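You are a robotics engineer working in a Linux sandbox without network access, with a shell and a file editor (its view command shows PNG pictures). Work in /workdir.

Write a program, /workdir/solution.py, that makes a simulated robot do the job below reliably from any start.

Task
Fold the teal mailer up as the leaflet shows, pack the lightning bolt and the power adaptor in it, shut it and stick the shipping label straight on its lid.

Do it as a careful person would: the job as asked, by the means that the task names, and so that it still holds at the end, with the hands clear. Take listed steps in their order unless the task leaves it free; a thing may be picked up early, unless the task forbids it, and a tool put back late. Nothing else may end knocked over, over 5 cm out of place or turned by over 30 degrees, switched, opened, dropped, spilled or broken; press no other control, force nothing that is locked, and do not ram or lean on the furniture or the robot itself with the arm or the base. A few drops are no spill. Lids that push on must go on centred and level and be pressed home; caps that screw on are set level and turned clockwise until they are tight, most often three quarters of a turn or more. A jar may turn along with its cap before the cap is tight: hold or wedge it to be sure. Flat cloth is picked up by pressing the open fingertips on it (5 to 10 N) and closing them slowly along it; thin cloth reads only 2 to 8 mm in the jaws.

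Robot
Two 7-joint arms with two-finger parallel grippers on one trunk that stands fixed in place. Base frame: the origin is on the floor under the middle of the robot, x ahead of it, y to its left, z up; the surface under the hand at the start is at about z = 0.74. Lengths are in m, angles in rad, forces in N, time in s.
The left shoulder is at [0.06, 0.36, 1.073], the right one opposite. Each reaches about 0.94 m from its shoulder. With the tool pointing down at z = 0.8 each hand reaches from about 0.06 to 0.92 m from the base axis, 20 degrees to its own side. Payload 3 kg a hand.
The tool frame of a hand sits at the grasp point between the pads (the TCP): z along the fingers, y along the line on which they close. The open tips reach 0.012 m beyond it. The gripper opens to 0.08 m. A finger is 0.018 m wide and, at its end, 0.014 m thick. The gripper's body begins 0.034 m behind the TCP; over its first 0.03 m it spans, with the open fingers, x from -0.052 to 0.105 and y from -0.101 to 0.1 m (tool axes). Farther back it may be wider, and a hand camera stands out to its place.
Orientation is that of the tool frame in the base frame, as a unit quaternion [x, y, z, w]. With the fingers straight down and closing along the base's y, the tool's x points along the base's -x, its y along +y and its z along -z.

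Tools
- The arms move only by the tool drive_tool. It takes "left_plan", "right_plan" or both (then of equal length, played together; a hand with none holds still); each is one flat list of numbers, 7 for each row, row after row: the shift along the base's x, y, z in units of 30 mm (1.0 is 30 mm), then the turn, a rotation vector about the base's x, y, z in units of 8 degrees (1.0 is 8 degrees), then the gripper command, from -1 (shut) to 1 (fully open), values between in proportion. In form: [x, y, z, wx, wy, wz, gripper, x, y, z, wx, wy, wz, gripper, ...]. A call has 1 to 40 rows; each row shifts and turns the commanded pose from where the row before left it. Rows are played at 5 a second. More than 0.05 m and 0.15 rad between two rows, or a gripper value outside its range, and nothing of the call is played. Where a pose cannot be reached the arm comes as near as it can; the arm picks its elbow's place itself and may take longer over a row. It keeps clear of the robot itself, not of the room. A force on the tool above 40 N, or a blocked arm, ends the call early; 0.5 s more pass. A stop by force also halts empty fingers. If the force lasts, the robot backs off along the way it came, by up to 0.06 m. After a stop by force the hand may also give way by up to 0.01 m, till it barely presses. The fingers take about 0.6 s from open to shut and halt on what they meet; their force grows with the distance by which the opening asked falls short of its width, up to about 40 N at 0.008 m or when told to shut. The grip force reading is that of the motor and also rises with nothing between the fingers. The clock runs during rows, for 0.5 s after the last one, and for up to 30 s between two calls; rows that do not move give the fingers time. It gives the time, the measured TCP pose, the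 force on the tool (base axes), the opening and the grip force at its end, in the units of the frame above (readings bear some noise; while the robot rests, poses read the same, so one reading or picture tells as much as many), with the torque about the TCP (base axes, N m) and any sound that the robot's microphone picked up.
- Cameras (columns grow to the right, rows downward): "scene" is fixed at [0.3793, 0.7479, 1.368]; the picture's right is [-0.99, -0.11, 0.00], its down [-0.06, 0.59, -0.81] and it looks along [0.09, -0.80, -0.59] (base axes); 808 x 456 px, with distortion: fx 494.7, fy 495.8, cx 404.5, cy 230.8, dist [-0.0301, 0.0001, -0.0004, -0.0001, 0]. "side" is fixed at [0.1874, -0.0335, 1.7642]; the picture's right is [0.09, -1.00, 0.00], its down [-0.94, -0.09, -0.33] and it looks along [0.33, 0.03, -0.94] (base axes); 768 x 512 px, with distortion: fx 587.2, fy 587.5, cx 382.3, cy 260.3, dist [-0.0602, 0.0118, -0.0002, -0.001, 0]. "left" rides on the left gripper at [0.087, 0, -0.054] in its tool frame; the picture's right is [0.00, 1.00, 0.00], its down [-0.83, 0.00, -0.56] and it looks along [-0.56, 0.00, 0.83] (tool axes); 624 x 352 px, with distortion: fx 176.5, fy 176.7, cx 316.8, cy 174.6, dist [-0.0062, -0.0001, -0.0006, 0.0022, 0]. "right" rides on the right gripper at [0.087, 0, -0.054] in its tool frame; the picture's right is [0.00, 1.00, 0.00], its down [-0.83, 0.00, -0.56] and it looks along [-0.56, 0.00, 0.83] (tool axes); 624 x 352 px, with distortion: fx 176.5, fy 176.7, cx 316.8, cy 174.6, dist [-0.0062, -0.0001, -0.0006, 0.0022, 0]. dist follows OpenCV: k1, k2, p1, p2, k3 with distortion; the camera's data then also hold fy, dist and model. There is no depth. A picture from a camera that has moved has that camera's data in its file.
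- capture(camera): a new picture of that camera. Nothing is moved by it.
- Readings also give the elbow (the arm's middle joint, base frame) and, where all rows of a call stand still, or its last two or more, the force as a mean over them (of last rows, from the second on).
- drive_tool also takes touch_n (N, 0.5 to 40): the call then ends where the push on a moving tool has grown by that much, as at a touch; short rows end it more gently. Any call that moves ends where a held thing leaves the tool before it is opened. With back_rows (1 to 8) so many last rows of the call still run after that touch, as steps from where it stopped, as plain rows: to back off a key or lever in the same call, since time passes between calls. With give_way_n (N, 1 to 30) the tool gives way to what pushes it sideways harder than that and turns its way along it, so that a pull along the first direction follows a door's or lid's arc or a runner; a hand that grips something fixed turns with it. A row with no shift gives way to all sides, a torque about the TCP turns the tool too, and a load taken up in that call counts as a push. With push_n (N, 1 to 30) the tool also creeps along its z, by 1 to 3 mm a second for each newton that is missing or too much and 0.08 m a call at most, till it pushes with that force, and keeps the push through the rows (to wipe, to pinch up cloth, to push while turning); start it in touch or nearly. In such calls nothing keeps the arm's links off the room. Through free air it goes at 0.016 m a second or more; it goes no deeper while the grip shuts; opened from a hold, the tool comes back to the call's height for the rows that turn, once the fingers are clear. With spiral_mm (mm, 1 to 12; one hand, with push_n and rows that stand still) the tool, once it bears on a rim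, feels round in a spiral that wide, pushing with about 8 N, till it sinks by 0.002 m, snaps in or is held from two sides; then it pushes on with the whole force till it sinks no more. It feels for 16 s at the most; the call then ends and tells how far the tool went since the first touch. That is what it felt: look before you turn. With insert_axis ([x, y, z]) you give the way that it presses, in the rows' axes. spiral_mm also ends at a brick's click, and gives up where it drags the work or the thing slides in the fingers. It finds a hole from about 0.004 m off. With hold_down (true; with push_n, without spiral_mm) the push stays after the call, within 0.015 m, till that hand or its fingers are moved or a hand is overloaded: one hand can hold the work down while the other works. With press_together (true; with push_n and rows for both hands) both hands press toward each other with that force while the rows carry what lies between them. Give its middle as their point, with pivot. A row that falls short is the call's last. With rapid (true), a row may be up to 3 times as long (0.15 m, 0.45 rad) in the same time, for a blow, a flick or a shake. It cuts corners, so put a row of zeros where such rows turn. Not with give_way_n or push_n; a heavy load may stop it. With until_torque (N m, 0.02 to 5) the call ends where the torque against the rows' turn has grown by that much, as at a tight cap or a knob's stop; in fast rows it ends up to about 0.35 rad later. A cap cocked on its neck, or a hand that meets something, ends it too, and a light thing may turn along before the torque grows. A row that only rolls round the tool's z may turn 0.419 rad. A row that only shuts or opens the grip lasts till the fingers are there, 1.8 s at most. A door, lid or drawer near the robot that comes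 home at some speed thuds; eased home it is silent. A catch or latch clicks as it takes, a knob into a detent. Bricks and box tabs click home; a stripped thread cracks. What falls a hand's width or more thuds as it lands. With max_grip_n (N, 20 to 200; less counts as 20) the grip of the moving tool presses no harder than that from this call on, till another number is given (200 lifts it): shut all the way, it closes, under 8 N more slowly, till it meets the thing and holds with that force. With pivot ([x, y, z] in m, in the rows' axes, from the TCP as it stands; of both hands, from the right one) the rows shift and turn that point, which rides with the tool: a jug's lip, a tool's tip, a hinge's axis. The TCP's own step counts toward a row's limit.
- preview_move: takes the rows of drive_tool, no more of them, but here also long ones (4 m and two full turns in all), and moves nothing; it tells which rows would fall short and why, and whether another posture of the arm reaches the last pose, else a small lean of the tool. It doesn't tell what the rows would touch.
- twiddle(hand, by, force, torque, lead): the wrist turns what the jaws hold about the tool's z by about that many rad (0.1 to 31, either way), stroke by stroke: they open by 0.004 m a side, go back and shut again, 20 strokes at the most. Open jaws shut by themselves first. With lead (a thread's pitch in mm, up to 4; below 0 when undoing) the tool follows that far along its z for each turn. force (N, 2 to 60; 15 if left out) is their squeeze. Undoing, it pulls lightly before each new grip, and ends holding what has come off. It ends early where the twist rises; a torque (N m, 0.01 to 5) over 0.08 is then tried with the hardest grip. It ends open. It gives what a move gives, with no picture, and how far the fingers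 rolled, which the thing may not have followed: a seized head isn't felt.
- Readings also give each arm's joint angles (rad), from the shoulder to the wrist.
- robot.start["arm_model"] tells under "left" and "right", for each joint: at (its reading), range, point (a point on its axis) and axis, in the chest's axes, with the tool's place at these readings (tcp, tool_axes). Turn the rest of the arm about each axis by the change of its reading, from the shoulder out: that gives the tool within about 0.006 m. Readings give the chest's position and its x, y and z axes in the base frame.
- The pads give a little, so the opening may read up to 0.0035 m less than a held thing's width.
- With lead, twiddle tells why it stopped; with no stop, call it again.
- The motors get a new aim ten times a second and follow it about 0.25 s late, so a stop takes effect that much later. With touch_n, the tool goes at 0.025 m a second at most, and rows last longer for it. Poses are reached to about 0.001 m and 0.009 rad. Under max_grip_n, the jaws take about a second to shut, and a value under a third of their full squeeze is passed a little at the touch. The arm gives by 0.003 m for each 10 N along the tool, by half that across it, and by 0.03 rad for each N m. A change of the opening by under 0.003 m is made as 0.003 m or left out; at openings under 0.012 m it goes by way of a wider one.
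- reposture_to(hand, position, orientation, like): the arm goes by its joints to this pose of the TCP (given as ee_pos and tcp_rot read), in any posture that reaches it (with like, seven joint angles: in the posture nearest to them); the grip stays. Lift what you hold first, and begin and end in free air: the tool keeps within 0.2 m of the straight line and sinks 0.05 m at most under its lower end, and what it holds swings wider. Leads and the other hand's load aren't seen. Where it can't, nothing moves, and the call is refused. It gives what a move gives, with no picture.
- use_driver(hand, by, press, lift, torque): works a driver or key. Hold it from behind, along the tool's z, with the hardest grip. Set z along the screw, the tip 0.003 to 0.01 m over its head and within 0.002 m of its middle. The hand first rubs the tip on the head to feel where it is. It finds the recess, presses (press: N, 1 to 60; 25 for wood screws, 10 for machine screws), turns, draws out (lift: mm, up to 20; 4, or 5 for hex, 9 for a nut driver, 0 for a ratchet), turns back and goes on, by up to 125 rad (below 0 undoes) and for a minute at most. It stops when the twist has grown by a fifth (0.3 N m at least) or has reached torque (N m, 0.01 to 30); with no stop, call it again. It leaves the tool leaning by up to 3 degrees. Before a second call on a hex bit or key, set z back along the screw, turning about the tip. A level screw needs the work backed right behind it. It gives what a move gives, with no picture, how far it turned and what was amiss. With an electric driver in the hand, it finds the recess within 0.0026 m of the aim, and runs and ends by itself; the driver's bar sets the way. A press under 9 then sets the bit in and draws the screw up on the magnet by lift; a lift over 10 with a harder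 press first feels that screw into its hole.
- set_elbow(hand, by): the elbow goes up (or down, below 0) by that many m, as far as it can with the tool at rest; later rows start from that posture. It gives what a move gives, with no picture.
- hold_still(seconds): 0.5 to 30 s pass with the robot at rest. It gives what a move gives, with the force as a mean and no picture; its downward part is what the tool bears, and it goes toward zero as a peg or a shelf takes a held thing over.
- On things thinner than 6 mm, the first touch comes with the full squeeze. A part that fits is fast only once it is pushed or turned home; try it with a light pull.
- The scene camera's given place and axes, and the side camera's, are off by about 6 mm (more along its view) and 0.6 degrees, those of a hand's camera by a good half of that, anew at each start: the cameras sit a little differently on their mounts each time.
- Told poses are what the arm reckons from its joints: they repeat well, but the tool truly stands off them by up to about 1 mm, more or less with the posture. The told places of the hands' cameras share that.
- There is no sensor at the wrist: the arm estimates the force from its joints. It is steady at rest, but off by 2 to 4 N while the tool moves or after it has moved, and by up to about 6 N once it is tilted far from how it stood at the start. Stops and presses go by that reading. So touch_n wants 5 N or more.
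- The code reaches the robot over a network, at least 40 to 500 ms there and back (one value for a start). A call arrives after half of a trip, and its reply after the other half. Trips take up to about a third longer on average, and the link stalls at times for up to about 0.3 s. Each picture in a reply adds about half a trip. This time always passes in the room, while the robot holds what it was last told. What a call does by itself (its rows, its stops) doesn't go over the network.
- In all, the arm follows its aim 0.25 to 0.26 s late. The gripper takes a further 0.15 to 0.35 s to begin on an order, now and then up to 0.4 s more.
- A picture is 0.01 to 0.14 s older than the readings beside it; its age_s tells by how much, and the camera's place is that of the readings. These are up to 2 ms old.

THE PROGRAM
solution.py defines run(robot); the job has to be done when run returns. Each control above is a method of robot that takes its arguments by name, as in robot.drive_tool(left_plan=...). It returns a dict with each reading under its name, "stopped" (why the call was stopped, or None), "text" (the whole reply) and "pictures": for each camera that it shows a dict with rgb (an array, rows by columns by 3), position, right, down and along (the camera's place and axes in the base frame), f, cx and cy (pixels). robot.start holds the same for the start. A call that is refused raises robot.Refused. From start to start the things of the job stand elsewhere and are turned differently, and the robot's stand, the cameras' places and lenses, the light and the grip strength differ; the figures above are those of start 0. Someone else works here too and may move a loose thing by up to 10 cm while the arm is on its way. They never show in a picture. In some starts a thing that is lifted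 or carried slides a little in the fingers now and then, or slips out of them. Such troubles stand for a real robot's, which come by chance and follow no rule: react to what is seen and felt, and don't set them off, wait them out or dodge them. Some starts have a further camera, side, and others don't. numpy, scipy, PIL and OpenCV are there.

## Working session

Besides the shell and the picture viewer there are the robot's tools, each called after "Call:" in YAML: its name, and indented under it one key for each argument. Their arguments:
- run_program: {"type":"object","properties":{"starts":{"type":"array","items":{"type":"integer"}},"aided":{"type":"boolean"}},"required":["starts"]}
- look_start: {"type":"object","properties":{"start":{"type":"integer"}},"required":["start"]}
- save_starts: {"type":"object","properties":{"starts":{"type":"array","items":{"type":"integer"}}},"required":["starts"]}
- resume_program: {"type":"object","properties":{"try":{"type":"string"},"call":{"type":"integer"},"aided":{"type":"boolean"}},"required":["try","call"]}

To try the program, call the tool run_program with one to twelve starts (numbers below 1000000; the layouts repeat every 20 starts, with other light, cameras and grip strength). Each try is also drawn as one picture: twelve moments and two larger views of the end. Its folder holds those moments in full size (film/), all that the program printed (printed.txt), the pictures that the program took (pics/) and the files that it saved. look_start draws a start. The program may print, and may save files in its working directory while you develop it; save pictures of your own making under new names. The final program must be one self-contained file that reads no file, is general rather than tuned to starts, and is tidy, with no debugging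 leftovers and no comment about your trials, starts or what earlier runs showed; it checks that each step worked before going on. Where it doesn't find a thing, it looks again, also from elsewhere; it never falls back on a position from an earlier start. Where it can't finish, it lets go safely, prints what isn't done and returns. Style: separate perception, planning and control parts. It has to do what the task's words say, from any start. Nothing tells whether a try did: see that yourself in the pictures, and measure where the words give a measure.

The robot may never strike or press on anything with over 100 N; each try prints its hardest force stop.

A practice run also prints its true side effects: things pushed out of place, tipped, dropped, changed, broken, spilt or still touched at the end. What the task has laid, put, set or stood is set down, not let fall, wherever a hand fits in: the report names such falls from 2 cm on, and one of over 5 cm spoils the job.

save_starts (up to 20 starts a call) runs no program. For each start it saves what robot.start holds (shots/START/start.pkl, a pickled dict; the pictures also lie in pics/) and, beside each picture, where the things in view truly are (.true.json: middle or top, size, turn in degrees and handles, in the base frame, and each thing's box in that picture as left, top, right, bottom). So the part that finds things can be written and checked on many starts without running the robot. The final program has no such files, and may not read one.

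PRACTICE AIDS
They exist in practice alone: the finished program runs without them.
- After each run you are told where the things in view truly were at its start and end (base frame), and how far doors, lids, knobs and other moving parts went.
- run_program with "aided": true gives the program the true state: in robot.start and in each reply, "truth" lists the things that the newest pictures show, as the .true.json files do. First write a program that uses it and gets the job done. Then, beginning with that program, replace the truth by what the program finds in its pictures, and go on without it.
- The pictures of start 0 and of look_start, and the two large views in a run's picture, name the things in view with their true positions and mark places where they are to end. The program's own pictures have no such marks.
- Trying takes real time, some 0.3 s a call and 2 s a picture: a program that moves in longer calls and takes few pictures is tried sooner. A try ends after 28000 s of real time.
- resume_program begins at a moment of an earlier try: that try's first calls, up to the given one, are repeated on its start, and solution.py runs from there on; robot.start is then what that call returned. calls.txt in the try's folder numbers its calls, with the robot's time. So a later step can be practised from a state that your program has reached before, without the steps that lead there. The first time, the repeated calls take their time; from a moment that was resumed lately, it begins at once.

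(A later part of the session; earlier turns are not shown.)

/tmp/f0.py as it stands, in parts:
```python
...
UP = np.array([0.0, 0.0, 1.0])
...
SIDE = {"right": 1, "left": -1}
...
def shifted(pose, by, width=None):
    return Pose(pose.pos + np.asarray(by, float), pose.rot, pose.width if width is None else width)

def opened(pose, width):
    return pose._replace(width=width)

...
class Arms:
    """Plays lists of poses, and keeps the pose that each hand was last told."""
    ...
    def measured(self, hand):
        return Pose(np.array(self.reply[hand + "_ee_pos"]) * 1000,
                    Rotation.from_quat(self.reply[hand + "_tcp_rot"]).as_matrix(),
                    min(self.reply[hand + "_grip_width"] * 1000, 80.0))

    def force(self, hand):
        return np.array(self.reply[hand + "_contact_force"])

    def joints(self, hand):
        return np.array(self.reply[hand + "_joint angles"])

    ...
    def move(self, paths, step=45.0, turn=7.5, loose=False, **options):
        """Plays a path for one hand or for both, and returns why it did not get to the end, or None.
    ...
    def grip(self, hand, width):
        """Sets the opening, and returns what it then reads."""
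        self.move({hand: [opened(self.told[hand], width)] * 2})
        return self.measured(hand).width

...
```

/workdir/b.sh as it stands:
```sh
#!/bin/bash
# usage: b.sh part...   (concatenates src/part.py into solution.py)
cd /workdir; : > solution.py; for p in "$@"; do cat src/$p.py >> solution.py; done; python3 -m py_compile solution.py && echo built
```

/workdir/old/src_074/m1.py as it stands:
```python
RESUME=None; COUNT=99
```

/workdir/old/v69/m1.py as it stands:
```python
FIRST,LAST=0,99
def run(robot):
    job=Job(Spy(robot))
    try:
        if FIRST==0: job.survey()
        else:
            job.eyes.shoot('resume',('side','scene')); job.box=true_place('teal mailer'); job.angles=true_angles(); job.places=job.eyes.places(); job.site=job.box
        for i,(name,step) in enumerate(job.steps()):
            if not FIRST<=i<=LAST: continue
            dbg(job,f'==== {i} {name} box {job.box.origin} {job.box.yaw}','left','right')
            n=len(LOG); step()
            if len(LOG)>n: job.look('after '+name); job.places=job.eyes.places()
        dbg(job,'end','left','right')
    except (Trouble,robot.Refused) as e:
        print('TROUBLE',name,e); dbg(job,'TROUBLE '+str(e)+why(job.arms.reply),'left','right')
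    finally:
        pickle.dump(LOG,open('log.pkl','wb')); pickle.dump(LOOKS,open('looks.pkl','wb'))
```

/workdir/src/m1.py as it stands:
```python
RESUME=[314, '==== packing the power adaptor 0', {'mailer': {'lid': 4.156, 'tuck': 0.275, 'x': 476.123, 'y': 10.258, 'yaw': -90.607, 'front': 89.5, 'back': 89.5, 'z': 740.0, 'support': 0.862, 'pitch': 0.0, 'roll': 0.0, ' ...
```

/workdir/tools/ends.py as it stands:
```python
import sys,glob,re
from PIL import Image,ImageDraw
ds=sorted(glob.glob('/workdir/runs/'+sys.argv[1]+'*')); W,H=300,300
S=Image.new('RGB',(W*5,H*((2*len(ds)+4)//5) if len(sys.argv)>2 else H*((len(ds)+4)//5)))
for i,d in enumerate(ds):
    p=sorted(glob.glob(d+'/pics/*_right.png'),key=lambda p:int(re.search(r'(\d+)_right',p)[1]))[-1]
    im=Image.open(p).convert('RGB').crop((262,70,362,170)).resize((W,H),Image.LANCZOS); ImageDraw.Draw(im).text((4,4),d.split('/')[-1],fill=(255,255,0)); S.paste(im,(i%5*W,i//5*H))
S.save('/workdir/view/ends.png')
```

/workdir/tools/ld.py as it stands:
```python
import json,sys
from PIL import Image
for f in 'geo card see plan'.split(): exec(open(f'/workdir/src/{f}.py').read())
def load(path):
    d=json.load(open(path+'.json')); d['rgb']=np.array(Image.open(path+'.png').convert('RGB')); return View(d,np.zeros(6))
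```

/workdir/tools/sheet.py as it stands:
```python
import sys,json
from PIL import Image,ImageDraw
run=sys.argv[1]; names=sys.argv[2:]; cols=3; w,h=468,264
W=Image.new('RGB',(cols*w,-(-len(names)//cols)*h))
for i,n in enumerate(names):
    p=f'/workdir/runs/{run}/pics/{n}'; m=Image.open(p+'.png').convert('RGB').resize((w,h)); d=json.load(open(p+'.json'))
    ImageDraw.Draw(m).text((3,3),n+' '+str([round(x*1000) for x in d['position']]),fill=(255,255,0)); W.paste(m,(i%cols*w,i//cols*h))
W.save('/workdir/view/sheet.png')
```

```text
truly, at the end (base frame, m): teal mailer middle [0.484, 0.001, 0.741], turned -89.0 degrees; lightning bolt middle [0.482, 0.023, 0.751], turned -43.0 degrees; power adaptor middle [0.486, -0.036, 0.754], turned -3.0 degrees; shipping label middle [0.485, -0.02, 0.804], turned -89.0 degrees; teal mailer left wall top middle [0.482, 0.091, 0.805], turned to 88.5 degrees (shut 90.0, open 0.0); teal mailer right wall top middle [0.486, -0.089, 0.805], turned to 89.1 degrees (shut 90.0, open 0.0); teal mailer left lid wing middle [0.483, 0.082, 0.779], turned to 92.2 degrees (shut 90.0, open 0.0); teal mailer right lid wing middle [0.487, -0.08, 0.779], turned to 93.4 degrees (shut 90.0, open 0.0); teal mailer left outer wall middle [0.482, 0.094, 0.773], turned to 89.6 degrees (shut 90.0, open 0.0); teal mailer right outer wall middle [0.486, -0.093, 0.773], turned to 89.6 degrees (shut 90.0, open 0.0); teal mailer left inner wall middle [0.482, 0.087, 0.774], turned to 90.8 degrees (shut 90.0, open 0.0); teal mailer right inner wall middle [0.486, -0.085, 0.774], turned to 90.3 degrees (shut 90.0, open 0.0); teal mailer right front ear middle [0.454, -0.09, 0.772], turned to 89.5 degrees (shut 90.0, open 0.0); teal mailer left back ear middle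 [0.513, 0.092, 0.771], turned to 89.5 degrees (shut 90.0, open 0.0); teal mailer left front ear middle [0.45, 0.09, 0.772], turned to 89.5 degrees (shut 90.0, open 0.0); teal mailer lid middle [0.484, 0.001, 0.802], turned to 91.5 degrees (shut 90.0, open 0.0)
truly, parts that move: teal mailer left inner wall turns from 90 (shut) to 0 (open) degrees: 0 at the start, 0 to 115.5 on the way, 90.8 at the end; teal mailer left wall top turns from 90 (shut) to 0 (open) degrees: 0 at the start, -0.3 to 90.5 on the way, 88.5 at the end; teal mailer left front ear turns from 90 (shut) to 0 (open) degrees: -0 at the start, -12 to 145 on the way, 89.5 at the end; teal mailer left outer wall turns from 90 (shut) to 0 (open) degrees: -0 at the start, -0 to 90.4 on the way, 89.6 at the end; teal mailer right inner wall turns from 90 (shut) to 0 (open) degrees: 0 at the start, -0.4 to 109.5 on the way, 90.3 at the end; teal mailer right back ear turns from 90 (shut) to 0 (open) degrees: 0 at the start, -15.9 to 152.5 on the way, 89.5 at the end; teal mailer right wall top turns from 90 (shut) to 0 (open) degrees: 0 at the start, -0.6 to 99 on the way, 89.1 at the end; teal mailer right outer wall turns from 90 (shut) to 0 (open) degrees: -0 at the start, -2.7 to 90.4 on the way, 89.6 at the end
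Trouble in making room: stopped in row 2 (left hand): the arm was blocked (arm near the robot's body)
Trouble in standing the walls up: stopped in row 4 (right hand): the force on the tool passed its limit at 40 N (the readings are from after the stop)
The mailer is folded, packed, shut and labelled.

start 511: the program ran to its end; ended at 1070 s after 490 calls; force stops 0; side effects: none; picture: runs/109_start511/film.png
truly, at the start (base frame, m): teal mailer middle [0.566, 0.016, 0.741], turned -128.0 degrees; lightning bolt middle [0.692, 0.363, 0.748], turned -76.0 degrees; teal mailer inside top [0.569, 0.014, 0.743], turned -128.0 degrees; power adaptor middle [0.497, 0.277, 0.751], turned 5.0 degrees; shipping label middle [0.604, -0.387, 0.815], turned -77.0 degrees; teal mailer right back ear middle [0.565, -0.128, 0.741], turned to 0.0 degrees (shut 90.0, open 0.0); teal mailer right lid wing middle [0.64, -0.174, 0.741], turned to 0.0 degrees (shut 90.0, open 0.0); teal mailer right inner wall middle [0.448, -0.137, 0.741], turned to 0.0 degrees (shut 90.0, open 0.0); teal mailer right wall top middle [0.469, -0.11, 0.741], turned to 0.0 degrees (shut 90.0, open 0.0); teal mailer right outer wall middle [0.49, -0.083, 0.741], turned to -0.0 degrees (shut 90.0, open 0.0); label feeder middle [0.641, -0.379, 0.777], turned -77.0 degrees; teal mailer back wall middle [0.636, -0.038, 0.741], turned to -0.0 degrees (shut 90.0, open 0.0); teal mailer left front ear middle [0.568, 0.16, 0.741], turned to -0.0 degrees (shut 90.0, open 0.0); teal mailer lid middle [0.704, -0.091, 0.741], turned to -0.0 degrees (shut 90.0, open 0.0); teal mailer right front ear middle [0.427, -0.022, 0.741], turned to -0.0 degrees (shut 90.0, open 0.0); teal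 mailer front wall middle [0.497, 0.07, 0.741], turned to 0.0 degrees (shut 90.0, open 0.0)
truly, at the end (base frame, m): teal mailer middle [0.476, 0.006, 0.741], turned -89.0 degrees; lightning bolt middle [0.472, 0.031, 0.751], turned -46.0 degrees; power adaptor middle [0.469, -0.033, 0.754], turned 0.0 degrees; shipping label middle [0.478, -0.015, 0.806], turned -89.0 degrees; teal mailer left wall top middle [0.475, 0.096, 0.805], turned to 87.7 degrees (shut 90.0, open 0.0); teal mailer right wall top middle [0.477, -0.084, 0.805], turned to 88.9 degrees (shut 90.0, open 0.0); teal mailer left lid wing middle [0.476, 0.086, 0.781], turned to 93.6 degrees (shut 90.0, open 0.0); teal mailer right lid wing middle [0.478, -0.075, 0.781], turned to 93.4 degrees (shut 90.0, open 0.0); teal mailer left outer wall middle [0.475, 0.1, 0.773], turned to 89.6 degrees (shut 90.0, open 0.0); teal mailer right outer wall middle [0.477, -0.088, 0.773], turned to 89.6 degrees (shut 90.0, open 0.0); teal mailer left inner wall middle [0.476, 0.092, 0.774], turned to 91.6 degrees (shut 90.0, open 0.0); teal mailer left front ear middle [0.444, 0.096, 0.772], turned to 89.5 degrees (shut 90.0, open 0.0); teal mailer left back ear middle [0.507, 0.096, 0.771], turned to 89.5 degrees (shut 90.0, open 0.0); teal mailer lid middle [0.477, 0.006, 0.804], turned to 89.7 degrees (shut 90.0, open 0.0); teal mailer tuck flap middle [0.423, 0.005, 0.776], turned to 89.9 degrees (shut 90.0, open 0.0); teal mailer front wall middle [0.419, 0.005, 0.773], turned to 89.4 degrees (shut 90.0, open 0.0)
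truly, parts that move: teal mailer right back ear turns from 90 (shut) to 0 (open) degrees: 0 at the start, -17.2 to 151.8 on the way, 89.5 at the end; teal mailer right lid wing turns from 90 (shut) to 0 (open) degrees: 0 at the start, -0.5 to 161.2 on the way, 93.4 at the end; teal mailer right inner wall turns from 90 (shut) to 0 (open) degrees: 0 at the start, -0.5 to 112.2 on the way, 90.5 at the end; teal mailer right wall top turns from 90 (shut) to 0 (open) degrees: 0 at the start, -0.7 to 98.5 on the way, 88.9 at the end; teal mailer right outer wall turns from 90 (shut) to 0 (open) degrees: -0 at the start, -3 to 90.5 on the way, 89.6 at the end; teal mailer back wall turns from 90 (shut) to 0 (open) degrees: -0 at the start, -0.4 to 144.1 on the way, 90.6 at the end; teal mailer left front ear turns from 90 (shut) to 0 (open) degrees: -0 at the start, -11.5 to 144.1 on the way, 89.5 at the end; teal mailer lid turns from 90 (shut) to 0 (open) degrees: -0 at the start, -0.4 to 89.9 on the way, 89.7 at the end
Trouble in making room: stopped in row 4 (left hand): the held thing left the tool
The mailer is folded, packed, shut and labelled.

start 514: the program ran to its end; ended at 995 s after 495 calls; force stops 1, the hardest at 40 N; side effects: none; picture: runs/109_start514/film.png
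truly, at the start (base frame, m): teal mailer middle [0.344, -0.038, 0.741], turned -87.0 degrees; lightning bolt middle [0.399, 0.246, 0.748], turned 169.0 degrees; teal mailer inside top [0.348, -0.038, 0.743], turned -87.0 degrees; power adaptor middle [0.559, 0.179, 0.751], turned -84.0 degrees; shipping label middle [0.541, -0.337, 0.815], turned -114.0 degrees; teal mailer right lid wing middle [0.524, -0.135, 0.741], turned to 0.0 degrees (shut 90.0, open 0.0); teal mailer right back ear middle [0.436, -0.149, 0.741], turned to 0.0 degrees (shut 90.0, open 0.0); label feeder middle [0.576, -0.353, 0.777], turned -114.0 degrees; teal mailer lid middle [0.518, -0.029, 0.741], turned to -0.0 degrees (shut 90.0, open 0.0); teal mailer right outer wall middle [0.35, -0.163, 0.741], turned to -0.0 degrees (shut 90.0, open 0.0); teal mailer right wall top middle [0.352, -0.198, 0.741], turned to 0.0 degrees (shut 90.0, open 0.0); teal mailer back wall middle [0.432, -0.034, 0.741], turned to -0.0 degrees (shut 90.0, open 0.0); teal mailer right inner wall middle [0.354, -0.232, 0.741], turned to 0.0 degrees (shut 90.0, open 0.0); teal mailer tuck flap middle [0.601, -0.025, 0.741], turned to -0.0 degrees (shut 90.0, open 0.0); teal mailer left lid wing middle [0.513, 0.076, 0.741], turned to 0.0 degrees (shut 90.0, open 0.0); teal mailer right front ear middle [0.263, -0.157, 0.741], turned to -0.0 degrees (shut 90.0, open 0.0)
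truly, at the end (base frame, m): teal mailer middle [0.469, 0.005, 0.741], turned -90.0 degrees; lightning bolt middle [0.469, 0.029, 0.751], turned 133.0 degrees; teal mailer inside top [0.473, 0.005, 0.743], turned -90.0 degrees; power adaptor middle [0.466, -0.034, 0.754], turned -1.0 degrees; shipping label middle [0.469, -0.017, 0.804], turned -91.0 degrees; teal mailer left wall top middle [0.469, 0.095, 0.805], turned to 87.2 degrees (shut 90.0, open 0.0); teal mailer right wall top middle [0.469, -0.086, 0.805], turned to 88.9 degrees (shut 90.0, open 0.0); teal mailer left lid wing middle [0.471, 0.084, 0.779], turned to 95.6 degrees (shut 90.0, open 0.0); teal mailer right lid wing middle [0.47, -0.077, 0.779], turned to 90.5 degrees (shut 90.0, open 0.0); teal mailer left outer wall middle [0.469, 0.098, 0.773], turned to 89.6 degrees (shut 90.0, open 0.0); teal mailer right outer wall middle [0.469, -0.089, 0.773], turned to 89.6 degrees (shut 90.0, open 0.0); teal mailer left inner wall middle [0.469, 0.091, 0.774], turned to 92.2 degrees (shut 90.0, open 0.0); teal mailer right inner wall middle [0.469, -0.082, 0.774], turned to 90.5 degrees (shut 90.0, open 0.0); teal mailer left front ear middle [0.438, 0.095, 0.772], turned to 89.5 degrees (shut 90.0, open 0.0); teal mailer left back ear middle [0.5, 0.095, 0.771], turned to 89.5 degrees (shut 90.0, open 0.0); teal mailer right front ear middle [0.437, -0.086, 0.772], turned to 89.5 degrees (shut 90.0, open 0.0)
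truly, parts that move: teal mailer right lid wing turns from 90 (shut) to 0 (open) degrees: 0 at the start, -0.3 to 158.5 on the way, 90.5 at the end; teal mailer right back ear turns from 90 (shut) to 0 (open) degrees: 0 at the start, -14.3 to 148.9 on the way, 89.5 at the end; teal mailer lid turns from 90 (shut) to 0 (open) degrees: -0 at the start, -0 to 91.5 on the way, 91.5 at the end; teal mailer right outer wall turns from 90 (shut) to 0 (open) degrees: -0 at the start, -2.5 to 90.4 on the way, 89.6 at the end; teal mailer right wall top turns from 90 (shut) to 0 (open) degrees: 0 at the start, -0.5 to 97.9 on the way, 88.9 at the end; teal mailer back wall turns from 90 (shut) to 0 (open) degrees: -0 at the start, -0.2 to 143 on the way, 90.9 at the end; teal mailer right inner wall turns from 90 (shut) to 0 (open) degrees: 0 at the start, -0.3 to 110.2 on the way, 90.5 at the end; teal mailer tuck flap turns from 90 (shut) to 0 (open) degrees: -0 at the start, -0 to 121.1 on the way, 88.1 at the end
The mailer is folded, packed, shut and labelled.

start 515: the program ran to its end; ended at 896 s after 474 calls; force stops 0; side effects: none; picture: runs/109_start515/film.png
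truly, at the start (base frame, m): teal mailer middle [0.54, 0.118, 0.741], turned -104.0 degrees; lightning bolt middle [0.76, 0.286, 0.748], turned 38.0 degrees; teal mailer inside top [0.544, 0.117, 0.743], turned -104.0 degrees; power adaptor middle [0.825, 0.162, 0.751], turned 57.0 degrees; shipping label middle [0.676, -0.284, 0.815], turned -84.0 degrees; teal mailer left front ear middle [0.485, 0.251, 0.741], turned to -0.0 degrees (shut 90.0, open 0.0); teal mailer left wall top middle [0.58, 0.273, 0.741], turned to 0.0 degrees (shut 90.0, open 0.0); teal mailer left outer wall middle [0.571, 0.24, 0.741], turned to -0.0 degrees (shut 90.0, open 0.0); teal mailer left inner wall middle [0.588, 0.306, 0.741], turned to 0.0 degrees (shut 90.0, open 0.0); label feeder middle [0.713, -0.28, 0.777], turned -84.0 degrees; teal mailer left back ear middle [0.653, 0.208, 0.741], turned to 0.0 degrees (shut 90.0, open 0.0); teal mailer front wall middle [0.455, 0.14, 0.741], turned to 0.0 degrees (shut 90.0, open 0.0); teal mailer right inner wall middle [0.492, -0.07, 0.741], turned to 0.0 degrees (shut 90.0, open 0.0); teal mailer right back ear middle [0.596, -0.014, 0.741], turned to 0.0 degrees (shut 90.0, open 0.0); teal mailer right lid wing middle [0.683, -0.027, 0.741], turned to 0.0 degrees (shut 90.0, open 0.0); teal mailer back wall middle [0.626, 0.097, 0.741], turned to -0.0 degrees (shut 90.0, open 0.0)
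truly, at the end (base frame, m): teal mailer middle [0.484, 0.012, 0.741], turned -90.0 degrees; lightning bolt middle [0.484, 0.033, 0.751], turned 134.0 degrees; teal mailer inside top [0.488, 0.012, 0.743], turned -90.0 degrees; power adaptor middle [0.483, -0.029, 0.754], turned 179.0 degrees; shipping label middle [0.485, -0.01, 0.804], turned -89.0 degrees; teal mailer right wall top middle [0.485, -0.078, 0.805], turned to 89.6 degrees (shut 90.0, open 0.0); teal mailer left wall top middle [0.484, 0.102, 0.805], turned to 87.3 degrees (shut 90.0, open 0.0); teal mailer right lid wing middle [0.486, -0.07, 0.779], turned to 91.5 degrees (shut 90.0, open 0.0); teal mailer left lid wing middle [0.485, 0.092, 0.779], turned to 94.9 degrees (shut 90.0, open 0.0); teal mailer right outer wall middle [0.485, -0.082, 0.773], turned to 89.6 degrees (shut 90.0, open 0.0); teal mailer left outer wall middle [0.484, 0.105, 0.773], turned to 89.6 degrees (shut 90.0, open 0.0); teal mailer right inner wall middle [0.485, -0.075, 0.774], turned to 89.8 degrees (shut 90.0, open 0.0); teal mailer left inner wall middle [0.484, 0.098, 0.774], turned to 92.1 degrees (shut 90.0, open 0.0); teal mailer right front ear middle [0.453, -0.079, 0.772], turned to 89.5 degrees (shut 90.0, open 0.0); teal mailer left front ear middle [0.452, 0.102, 0.772], turned to 89.5 degrees (shut 90.0, open 0.0); teal mailer left back ear middle [0.515, 0.102, 0.771], turned to 89.5 degrees (shut 90.0, open 0.0)
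truly, parts that move: teal mailer left front ear turns from 90 (shut) to 0 (open) degrees: -0 at the start, -14.8 to 147.6 on the way, 89.5 at the end; teal mailer left wall top turns from 90 (shut) to 0 (open) degrees: 0 at the start, -0.2 to 89.6 on the way, 87.3 at the end; teal mailer left outer wall turns from 90 (shut) to 0 (open) degrees: -0 at the start, -0.5 to 90.4 on the way, 89.6 at the end; teal mailer left inner wall turns from 90 (shut) to 0 (open) degrees: 0 at the start, 0 to 121.3 on the way, 92.1 at the end; teal mailer left back ear turns from 90 (shut) to 0 (open) degrees: 0 at the start, -15.4 to 152.4 on the way, 89.5 at the end; teal mailer front wall turns from 90 (shut) to 0 (open) degrees: 0 at the start, 0 to 143.5 on the way, 89.4 at the end; teal mailer right inner wall turns from 90 (shut) to 0 (open) degrees: 0 at the start, -0.3 to 100.4 on the way, 89.8 at the end; teal mailer right back ear turns from 90 (shut) to 0 (open) degrees: 0 at the start, -15.4 to 152.5 on the way, 89.5 at the end
The mailer is folded, packed, shut and labelled.

start 516: the program ran to its end; ended at 1040 s after 473 calls; force stops 0; side effects: none; picture: runs/109_start516/film.png
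truly, at the start (base frame, m): teal mailer middle [0.423, 0.002, 0.741], turned -82.0 degrees; lightning bolt middle [0.537, 0.267, 0.748], turned -145.0 degrees; teal mailer inside top [0.427, 0.002, 0.743], turned -82.0 degrees; power adaptor middle [0.549, 0.404, 0.751], turned 160.0 degrees; shipping label middle [0.602, -0.355, 0.815], turned -65.0 degrees; teal mailer right back ear middle [0.525, -0.1, 0.741], turned to 0.0 degrees (shut 90.0, open 0.0); teal mailer right lid wing middle [0.611, -0.079, 0.741], turned to 0.0 degrees (shut 90.0, open 0.0); label feeder middle [0.637, -0.339, 0.777], turned -65.0 degrees; teal mailer right inner wall middle [0.45, -0.191, 0.741], turned to 0.0 degrees (shut 90.0, open 0.0); teal mailer right wall top middle [0.445, -0.157, 0.741], turned to 0.0 degrees (shut 90.0, open 0.0); teal mailer right outer wall middle [0.44, -0.122, 0.741], turned to -0.0 degrees (shut 90.0, open 0.0); teal mailer back wall middle [0.51, 0.014, 0.741], turned to -0.0 degrees (shut 90.0, open 0.0); teal mailer lid middle [0.596, 0.025, 0.741], turned to -0.0 degrees (shut 90.0, open 0.0); teal mailer tuck flap middle [0.678, 0.037, 0.741], turned to -0.0 degrees (shut 90.0, open 0.0); teal mailer right front ear middle [0.353, -0.124, 0.741], turned to -0.0 degrees (shut 90.0, open 0.0); teal mailer left lid wing middle [0.582, 0.13, 0.741], turned to 0.0 degrees (shut 90.0, open 0.0)
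truly, at the end (base frame, m): teal mailer middle [0.475, 0.011, 0.741], turned -93.0 degrees; lightning bolt middle [0.474, 0.035, 0.751], turned -50.0 degrees; power adaptor middle [0.478, -0.029, 0.754], turned 176.0 degrees; shipping label middle [0.475, -0.01, 0.804], turned -93.0 degrees; teal mailer left wall top middle [0.481, 0.101, 0.805], turned to 87.2 degrees (shut 90.0, open 0.0); teal mailer right wall top middle [0.47, -0.079, 0.805], turned to 89.3 degrees (shut 90.0, open 0.0); teal mailer right lid wing middle [0.472, -0.071, 0.779], turned to 91.2 degrees (shut 90.0, open 0.0); teal mailer left lid wing middle [0.481, 0.091, 0.779], turned to 94.5 degrees (shut 90.0, open 0.0); teal mailer left outer wall middle [0.481, 0.104, 0.773], turned to 89.6 degrees (shut 90.0, open 0.0); teal mailer right outer wall middle [0.47, -0.083, 0.773], turned to 89.6 degrees (shut 90.0, open 0.0); teal mailer left inner wall middle [0.481, 0.097, 0.774], turned to 92.1 degrees (shut 90.0, open 0.0); teal mailer right inner wall middle [0.47, -0.075, 0.774], turned to 90.0 degrees (shut 90.0, open 0.0); teal mailer left front ear middle [0.449, 0.103, 0.772], turned to 89.5 degrees (shut 90.0, open 0.0); teal mailer right back ear middle [0.501, -0.081, 0.771], turned to 89.5 degrees (shut 90.0, open 0.0); teal mailer right front ear middle [0.438, -0.077, 0.772], turned to 89.5 degrees (shut 90.0, open 0.0); teal mailer left back ear middle [0.512, 0.099, 0.771], turned to 89.5 degrees (shut 90.0, open 0.0)
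truly, parts that move: teal mailer right back ear turns from 90 (shut) to 0 (open) degrees: 0 at the start, -15.8 to 151.8 on the way, 89.5 at the end; teal mailer right lid wing turns from 90 (shut) to 0 (open) degrees: 0 at the start, 0 to 157.5 on the way, 91.2 at the end; teal mailer right inner wall turns from 90 (shut) to 0 (open) degrees: 0 at the start, -0.1 to 100.6 on the way, 90 at the end; teal mailer right wall top turns from 90 (shut) to 0 (open) degrees: 0 at the start, -0.3 to 99 on the way, 89.3 at the end; teal mailer right outer wall turns from 90 (shut) to 0 (open) degrees: -0 at the start, -2.1 to 90.4 on the way, 89.6 at the end; teal mailer back wall turns from 90 (shut) to 0 (open) degrees: -0 at the start, -0.8 to 143.5 on the way, 90.9 at the end; teal mailer lid turns from 90 (shut) to 0 (open) degrees: -0 at the start, -1.1 to 91.5 on the way, 91.5 at the end; teal mailer tuck flap turns from 90 (shut) to 0 (open) degrees: -0 at the start, -0 to 120.2 on the way, 88.1 at the end
The mailer is folded, packed, shut and labelled.
```

```bash
cd /workdir; python3 tools/ends.py 109; awk 'NR<=60' runs/109_start508/calls.txt | tr '\n' ';' | cut -c1-1800; echo; grep -n "stop" runs/109_start508/calls.txt runs/109_start514/calls.txt | head
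```

```text
1 1.8 s drive_tool;2 2.8 s hold_still;3 2.9 s capture;4 3.0 s capture;5 4.9 s drive_tool;6 10.0 s reposture_to;7 14.7 s reposture_to;8 15.9 s hold_still;9 16.0 s capture;10 16.1 s capture;11 17.7 s drive_tool;12 18.7 s hold_still;13 18.8 s capture;14 18.9 s capture;15 24.9 s drive_tool;16 26.0 s hold_still;17 26.1 s capture;18 26.2 s capture;19 31.9 s drive_tool;20 34.2 s drive_tool;21 36.4 s drive_tool;22 37.4 s hold_still;23 37.5 s capture;24 39.1 s drive_tool;25 40.5 s drive_tool;26 42.8 s drive_tool;27 46.1 s drive_tool;28 48.8 s reposture_to;29 49.9 s hold_still;30 50.0 s capture;31 50.0 s capture;32 53.6 s drive_tool;33 54.7 s hold_still;34 54.8 s capture;35 54.9 s capture;36 60.6 s drive_tool;37 63.7 s drive_tool;38 65.4 s drive_tool;39 66.5 s hold_still;40 66.5 s capture;41 68.7 s drive_tool;42 69.8 s hold_still;43 69.8 s capture;44 71.4 s drive_tool;45 73.2 s drive_tool;46 75.0 s drive_tool;47 77.6 s drive_tool;48 80.1 s drive_tool;49 80.9 s drive_tool;50 82.2 s drive_tool;51 83.4 s drive_tool;52 84.7 s drive_tool;53 88.1 s drive_tool;54 91.0 s reposture_to;55 92.1 s hold_still;56 92.1 s capture;57 92.2 s capture;58 94.2 s drive_tool;59 97.9 s drive_tool;60 99.0 s hold_still;
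```

View /workdir/view/ends.png

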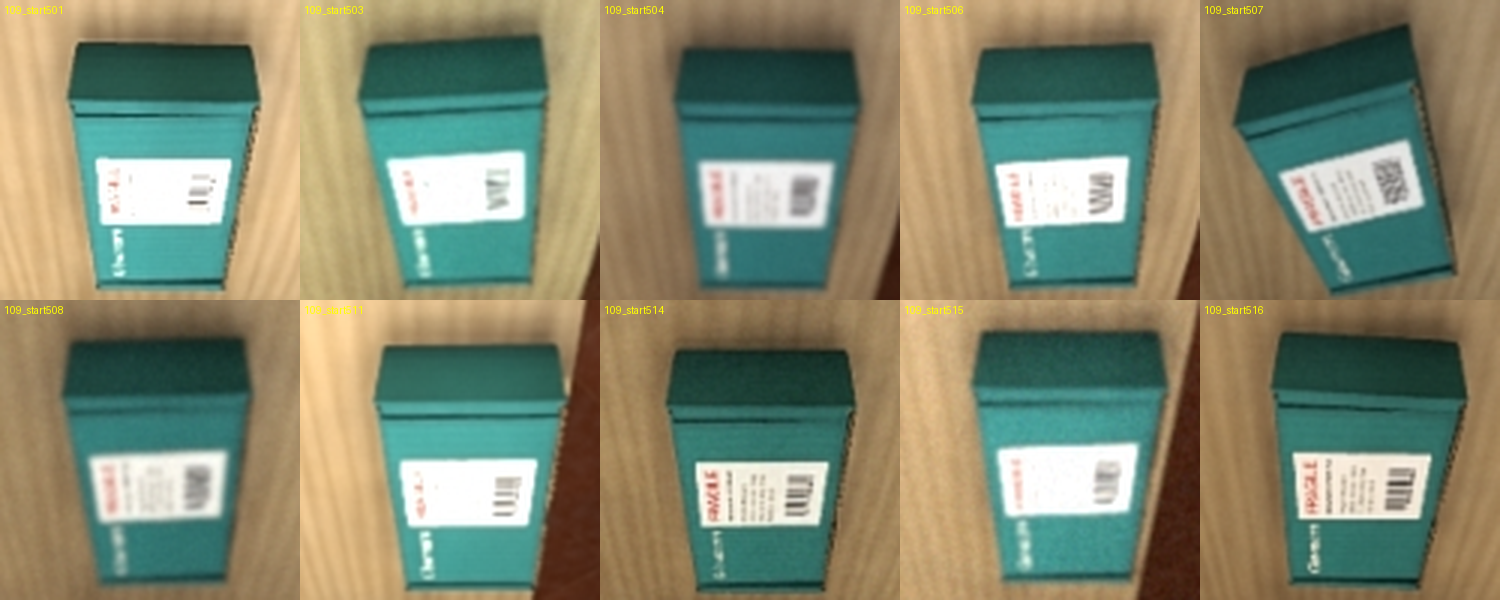

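```bash
cd /workdir; cat tools/track.py; ls runs/109_start507/pics | tr '\n' ' ' | sed 's/[0-9]*_[a-z]*.json//g;s/.png//g;s/  */ /g'
```

```text
import glob,sys
exec(open('/workdir/tools/ld.py').read())
run,name=sys.argv[1],{'a':ADAPTOR.name,'b':BOLT.name}[sys.argv[2]]
for p in sorted(glob.glob(f'/workdir/runs/{run}/pics/*_left.png')):
    if not int(sys.argv[3])<=int(p.split('/')[-1][:3])<=int(sys.argv[4]): continue
    v=load(p[:-4]); f=discover(SHAPES[name],{'z':TABLE},[v])
    print(p.split('/')[-1],v.position.round(),'-' if f['support']<0.5 else {k:round(float(x),1) for k,x in f.items()})
 000_left 000_right 000_scene 000_side 003_right 004_left 011_right 012_left 015_right 016_left 021_right 022_left 028_left 032_left 047_right 048_left 053_right 054_left 067_right 068_left 078_right 079_left 088_right 089_left 096_left 114_right 115_left 123_right 124_left 127_right 128_left 147_right 148_left 153_right 154_left 174_left 205_right 206_left 211_right 212_left 227_right 267_right 268_left 271_right 272_left 278_left 282_left 289_right 292_left 300_left 305_right 306_left 309_right 310_left 316_left 319_left 327_right 330_left 338_left 343_right 344_left 349_right 350_left 366_right 367_left 370_right 371_left 387_right 388_left 392_right 393_left 396_right 397_left 413_right 414_left 417_right 418_left 422_right 423_left 431_right 432_left 435_right 436_left 441_right 442_left 454_right 455_left 459_right 462_right 468_right 470_left 482_right 483_left 485_right 486_left 516_right 517_left 520_right 521_left 
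```

```bash
cd /workdir; python3 tools/sheet.py 109_start507 305_right 309_right 310_left 319_left 327_right 330_left 338_left 343_right 344_left
```

```text
(no output)
```

View /workdir/view/sheet.png

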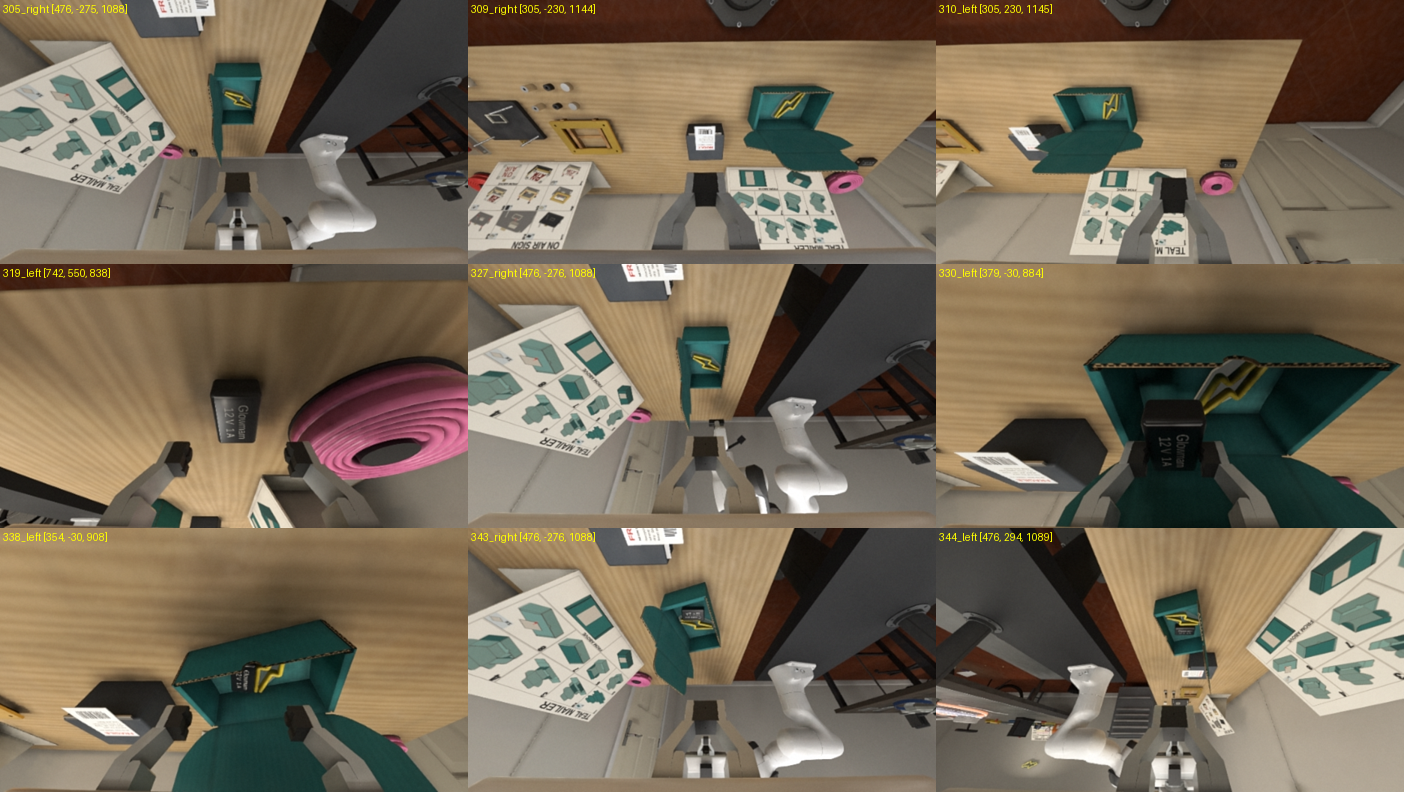

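```bash
cd /workdir; echo 'RESUME=None; COUNT=10' > src/m1.py; ./b.sh geo card see plan ctl job dev m1; awk 'NR>=280 && NR<=300' runs/109_start507/calls.txt | tr '\n' ';'
```

```text
built
280 563.6 s drive_tool;281 564.8 s hold_still;282 564.9 s capture;283 568.2 s drive_tool;284 569.4 s hold_still;285 569.5 s capture;286 570.6 s drive_tool;287 572.1 s drive_tool;288 573.6 s drive_tool;289 575.5 s drive_tool;290 577.0 s drive_tool;291 578.6 s drive_tool;292 579.8 s hold_still;293 580.0 s capture;294 582.4 s drive_tool;295 586.3 s drive_tool;296 587.4 s hold_still;297 587.6 s capture;298 587.9 s capture;299 589.4 s drive_tool;300 594.0 s reposture_to;
```

Call:
run_program:
  starts: [507,508]
  aided: true

```text
start 507: the program ran to its end; ended at 576 s after 291 calls; force stops 0; side effects: none; picture: runs/110_start507/film.png
truly, at the start (base frame, m): teal mailer middle [0.513, 0.171, 0.741], turned -54.0 degrees; lightning bolt middle [0.641, 0.442, 0.748], turned -55.0 degrees; teal mailer inside top [0.516, 0.173, 0.743], turned -54.0 degrees; power adaptor middle [0.487, 0.374, 0.751], turned -126.0 degrees; shipping label middle [0.555, -0.231, 0.815], turned -89.0 degrees; teal mailer right inner wall middle [0.627, 0.014, 0.741], turned to 0.0 degrees (shut 90.0, open 0.0); teal mailer right wall top middle [0.607, 0.042, 0.741], turned to 0.0 degrees (shut 90.0, open 0.0); teal mailer right outer wall middle [0.586, 0.07, 0.741], turned to -0.0 degrees (shut 90.0, open 0.0); teal mailer right front ear middle [0.51, 0.027, 0.741], turned to -0.0 degrees (shut 90.0, open 0.0); teal mailer left lid wing middle [0.592, 0.359, 0.741], turned to 0.0 degrees (shut 90.0, open 0.0); teal mailer left back ear middle [0.515, 0.315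, 0.741], turned to 0.0 degrees (shut 90.0, open 0.0); teal mailer right back ear middle [0.651, 0.129, 0.741], turned to 0.0 degrees (shut 90.0, open 0.0); teal mailer left inner wall middle [0.399, 0.328, 0.741], turned to 0.0 degrees (shut 90.0, open 0.0); label feeder middle [0.593, -0.231, 0.777], turned -89.0 degrees; teal mailer left wall top middle [0.419, 0.3, 0.741], turned to 0.0 degrees (shut 90.0, open 0.0); teal mailer left outer wall middle [0.439, 0.272, 0.741], turned to -0.0 degrees (shut 90.0, open 0.0)
truly, at the end (base frame, m): teal mailer middle [0.474, 0.008, 0.741], turned -90.0 degrees; lightning bolt middle [0.472, 0.032, 0.751], turned -45.0 degrees; teal mailer inside top [0.478, 0.008, 0.743], turned -90.0 degrees; power adaptor middle [0.47, -0.029, 0.754], turned 0.0 degrees; shipping label middle [0.555, -0.231, 0.815], turned -89.0 degrees; teal mailer tuck flap middle [0.524, 0.008, 0.942], turned to 0.0 degrees (shut 90.0, open 0.0); teal mailer right lid wing middle [0.528, -0.097, 0.86], turned to -0.0 degrees (shut 90.0, open 0.0); teal mailer left lid wing middle [0.529, 0.113, 0.86], turned to -0.3 degrees (shut 90.0, open 0.0); teal mailer right wall top middle [0.474, -0.082, 0.804], turned to 90.8 degrees (shut 90.0, open 0.0); teal mailer lid middle [0.528, 0.008, 0.859], turned to 3.8 degrees (shut 90.0, open 0.0); teal mailer left wall top middle [0.474, 0.099, 0.805], turned to 88.3 degrees (shut 90.0, open 0.0); teal mailer right outer wall middle [0.474, -0.085, 0.773], turned to 89.6 degrees (shut 90.0, open 0.0); teal mailer right inner wall middle [0.474, -0.078, 0.773], turned to 88.6 degrees (shut 90.0, open 0.0); teal mailer left outer wall middle [0.474, 0.102, 0.773], turned to 89.6 degrees (shut 90.0, open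 0.0); teal mailer right back ear middle [0.505, -0.082, 0.772], turned to 89.5 degrees (shut 90.0, open 0.0); teal mailer left inner wall middle [0.474, 0.095, 0.774], turned to 91.1 degrees (shut 90.0, open 0.0)
truly, parts that move: teal mailer right inner wall turns from 90 (shut) to 0 (open) degrees: 0 at the start, -0.2 to 100 on the way, 88.6 at the end; teal mailer right wall top turns from 90 (shut) to 0 (open) degrees: 0 at the start, -0.4 to 97.5 on the way, 90.8 at the end; teal mailer right outer wall turns from 90 (shut) to 0 (open) degrees: -0 at the start, -2.5 to 90.4 on the way, 89.6 at the end; teal mailer right front ear turns from 90 (shut) to 0 (open) degrees: -0 at the start, -13.5 to 143.8 on the way, 89.5 at the end; teal mailer left lid wing turns from 90 (shut) to 0 (open) degrees: 0 at the start, -0.5 to 0 on the way, -0.3 at the end; teal mailer left back ear turns from 90 (shut) to 0 (open) degrees: 0 at the start, -13.6 to 150.8 on the way, 89.5 at the end; teal mailer right back ear turns from 90 (shut) to 0 (open) degrees: 0 at the start, -13.6 to 151.2 on the way, 89.5 at the end; teal mailer left inner wall turns from 90 (shut) to 0 (open) degrees: 0 at the start, 0 to 118.9 on the way, 91.1 at the end

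start 508: the program ran to its end; ended at 565 s after 304 calls; force stops 0; side effects: none; picture: runs/110_start508/film.png
truly, at the start (base frame, m): teal mailer middle [0.462, 0.11, 0.741], turned -95.0 degrees; lightning bolt middle [0.675, 0.304, 0.748], turned -46.0 degrees; teal mailer inside top [0.466, 0.109, 0.743], turned -95.0 degrees; power adaptor middle [0.378, 0.355, 0.751], turned -34.0 degrees; shipping label middle [0.628, -0.293, 0.815], turned -60.0 degrees; teal mailer left inner wall middle [0.48, 0.303, 0.741], turned to 0.0 degrees (shut 90.0, open 0.0); teal mailer left wall top middle [0.477, 0.269, 0.741], turned to 0.0 degrees (shut 90.0, open 0.0); teal mailer left front ear middle [0.386, 0.232, 0.741], turned to -0.0 degrees (shut 90.0, open 0.0); teal mailer left outer wall middle [0.473, 0.234, 0.741], turned to -0.0 degrees (shut 90.0, open 0.0); teal mailer right inner wall middle [0.443, -0.083, 0.741], turned to 0.0 degrees (shut 90.0, open 0.0); teal mailer right back ear middle [0.537, -0.013, 0.741], turned to 0.0 degrees (shut 90.0, open 0.0); teal mailer right wall top middle [0.447, -0.049, 0.741], turned to 0.0 degrees (shut 90.0, open 0.0); teal mailer right outer wall middle [0.45, -0.015, 0.741], turned to -0.0 degrees (shut 90.0, open 0.0); teal mailer right lid wing middle [0.626, -0.011, 0.741], turned to 0.0 degrees (shut 90.0, open 0.0); teal mailer left back ear middle [0.559, 0.216, 0.741], turned to 0.0 degrees (shut 90.0, open 0.0); label feeder middle [0.661, -0.274, 0.777], turned -60.0 degrees
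truly, at the end (base frame, m): teal mailer middle [0.474, 0.006, 0.741], turned -90.0 degrees; lightning bolt middle [0.471, 0.03, 0.751], turned -45.0 degrees; teal mailer inside top [0.478, 0.006, 0.743], turned -90.0 degrees; power adaptor middle [0.473, -0.03, 0.754], turned 1.0 degrees; shipping label middle [0.628, -0.293, 0.815], turned -60.0 degrees; teal mailer tuck flap middle [0.521, 0.007, 0.942], turned to -0.0 degrees (shut 90.0, open 0.0); teal mailer right lid wing middle [0.528, -0.099, 0.86], turned to -0.2 degrees (shut 90.0, open 0.0); teal mailer left lid wing middle [0.527, 0.112, 0.86], turned to -0.1 degrees (shut 90.0, open 0.0); teal mailer right wall top middle [0.475, -0.084, 0.805], turned to 89.9 degrees (shut 90.0, open 0.0); teal mailer lid middle [0.527, 0.007, 0.859], turned to 4.8 degrees (shut 90.0, open 0.0); teal mailer left wall top middle [0.473, 0.096, 0.805], turned to 88.0 degrees (shut 90.0, open 0.0); teal mailer right outer wall middle [0.475, -0.087, 0.773], turned to 89.6 degrees (shut 90.0, open 0.0); teal mailer right inner wall middle [0.475, -0.08, 0.774], turned to 89.5 degrees (shut 90.0, open 0.0); teal mailer left outer wall middle [0.473, 0.1, 0.773], turned to 89.6 degrees (shut 90.0, open 0.0); teal mailer right front ear middle [0.443, -0.084, 0.772], turned to 89.5 degrees (shut 90.0, open 0.0); teal mailer left inner wall middle [0.473, 0.093, 0.774], turned to 91.3 degrees (shut 90.0, open 0.0)
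truly, parts that move: teal mailer left inner wall turns from 90 (shut) to 0 (open) degrees: 0 at the start, 0 to 121.3 on the way, 91.3 at the end; teal mailer left wall top turns from 90 (shut) to 0 (open) degrees: 0 at the start, -0.3 to 90 on the way, 88 at the end; teal mailer left front ear turns from 90 (shut) to 0 (open) degrees: -0 at the start, -13.6 to 146.1 on the way, 89.5 at the end; teal mailer left outer wall turns from 90 (shut) to 0 (open) degrees: -0 at the start, -0 to 90.4 on the way, 89.6 at the end; teal mailer right inner wall turns from 90 (shut) to 0 (open) degrees: 0 at the start, -0.2 to 104.5 on the way, 89.5 at the end; teal mailer right back ear turns from 90 (shut) to 0 (open) degrees: 0 at the start, -16.2 to 151.7 on the way, 89.5 at the end; teal mailer right wall top turns from 90 (shut) to 0 (open) degrees: 0 at the start, -0.4 to 98.5 on the way, 89.9 at the end; teal mailer right outer wall turns from 90 (shut) to 0 (open) degrees: -0 at the start, -2.4 to 90.4 on the way, 89.6 at the end
```

```bash
cd /workdir; cat > src/t7.py <<'P'

np.set_printoptions(precision=1, suppress=True, linewidth=250)
def run(robot):
    a=Arms.__new__(Arms); a.robot=robot; a.reply=robot.start; a.clicks=0
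    a.told={h:a.measured(h) for h in SIDE}; a.told['left']=opened(a.told['left'],0); a.told['right']=opened(a.told['right'],0)
    def show(tag):
        T={}
        for c in ('right','left'):
            T.update({t['name']:t for t in robot.capture(camera=c).get('truth',[])})
        p=a.measured('left')
        print(tag,p.pos,round(p.width,1),a.force('left'),a.joints('left'),[(T[n]['centre'],T[n]['yaw'],T[n].get('tilt')) for n in('teal mailer','power adaptor') if n in T])
    print(robot.start['text'][:300]); show('start'); robot.capture(camera='scene')
    a.grip('left',45); show('open')
    for dz in (6,10,10,10,10,10):
        a.move({'left':[shifted(a.told['left'],dz*UP)]},step=20); show('up')
P
./b.sh geo card see plan ctl t7
```

```text
built
```

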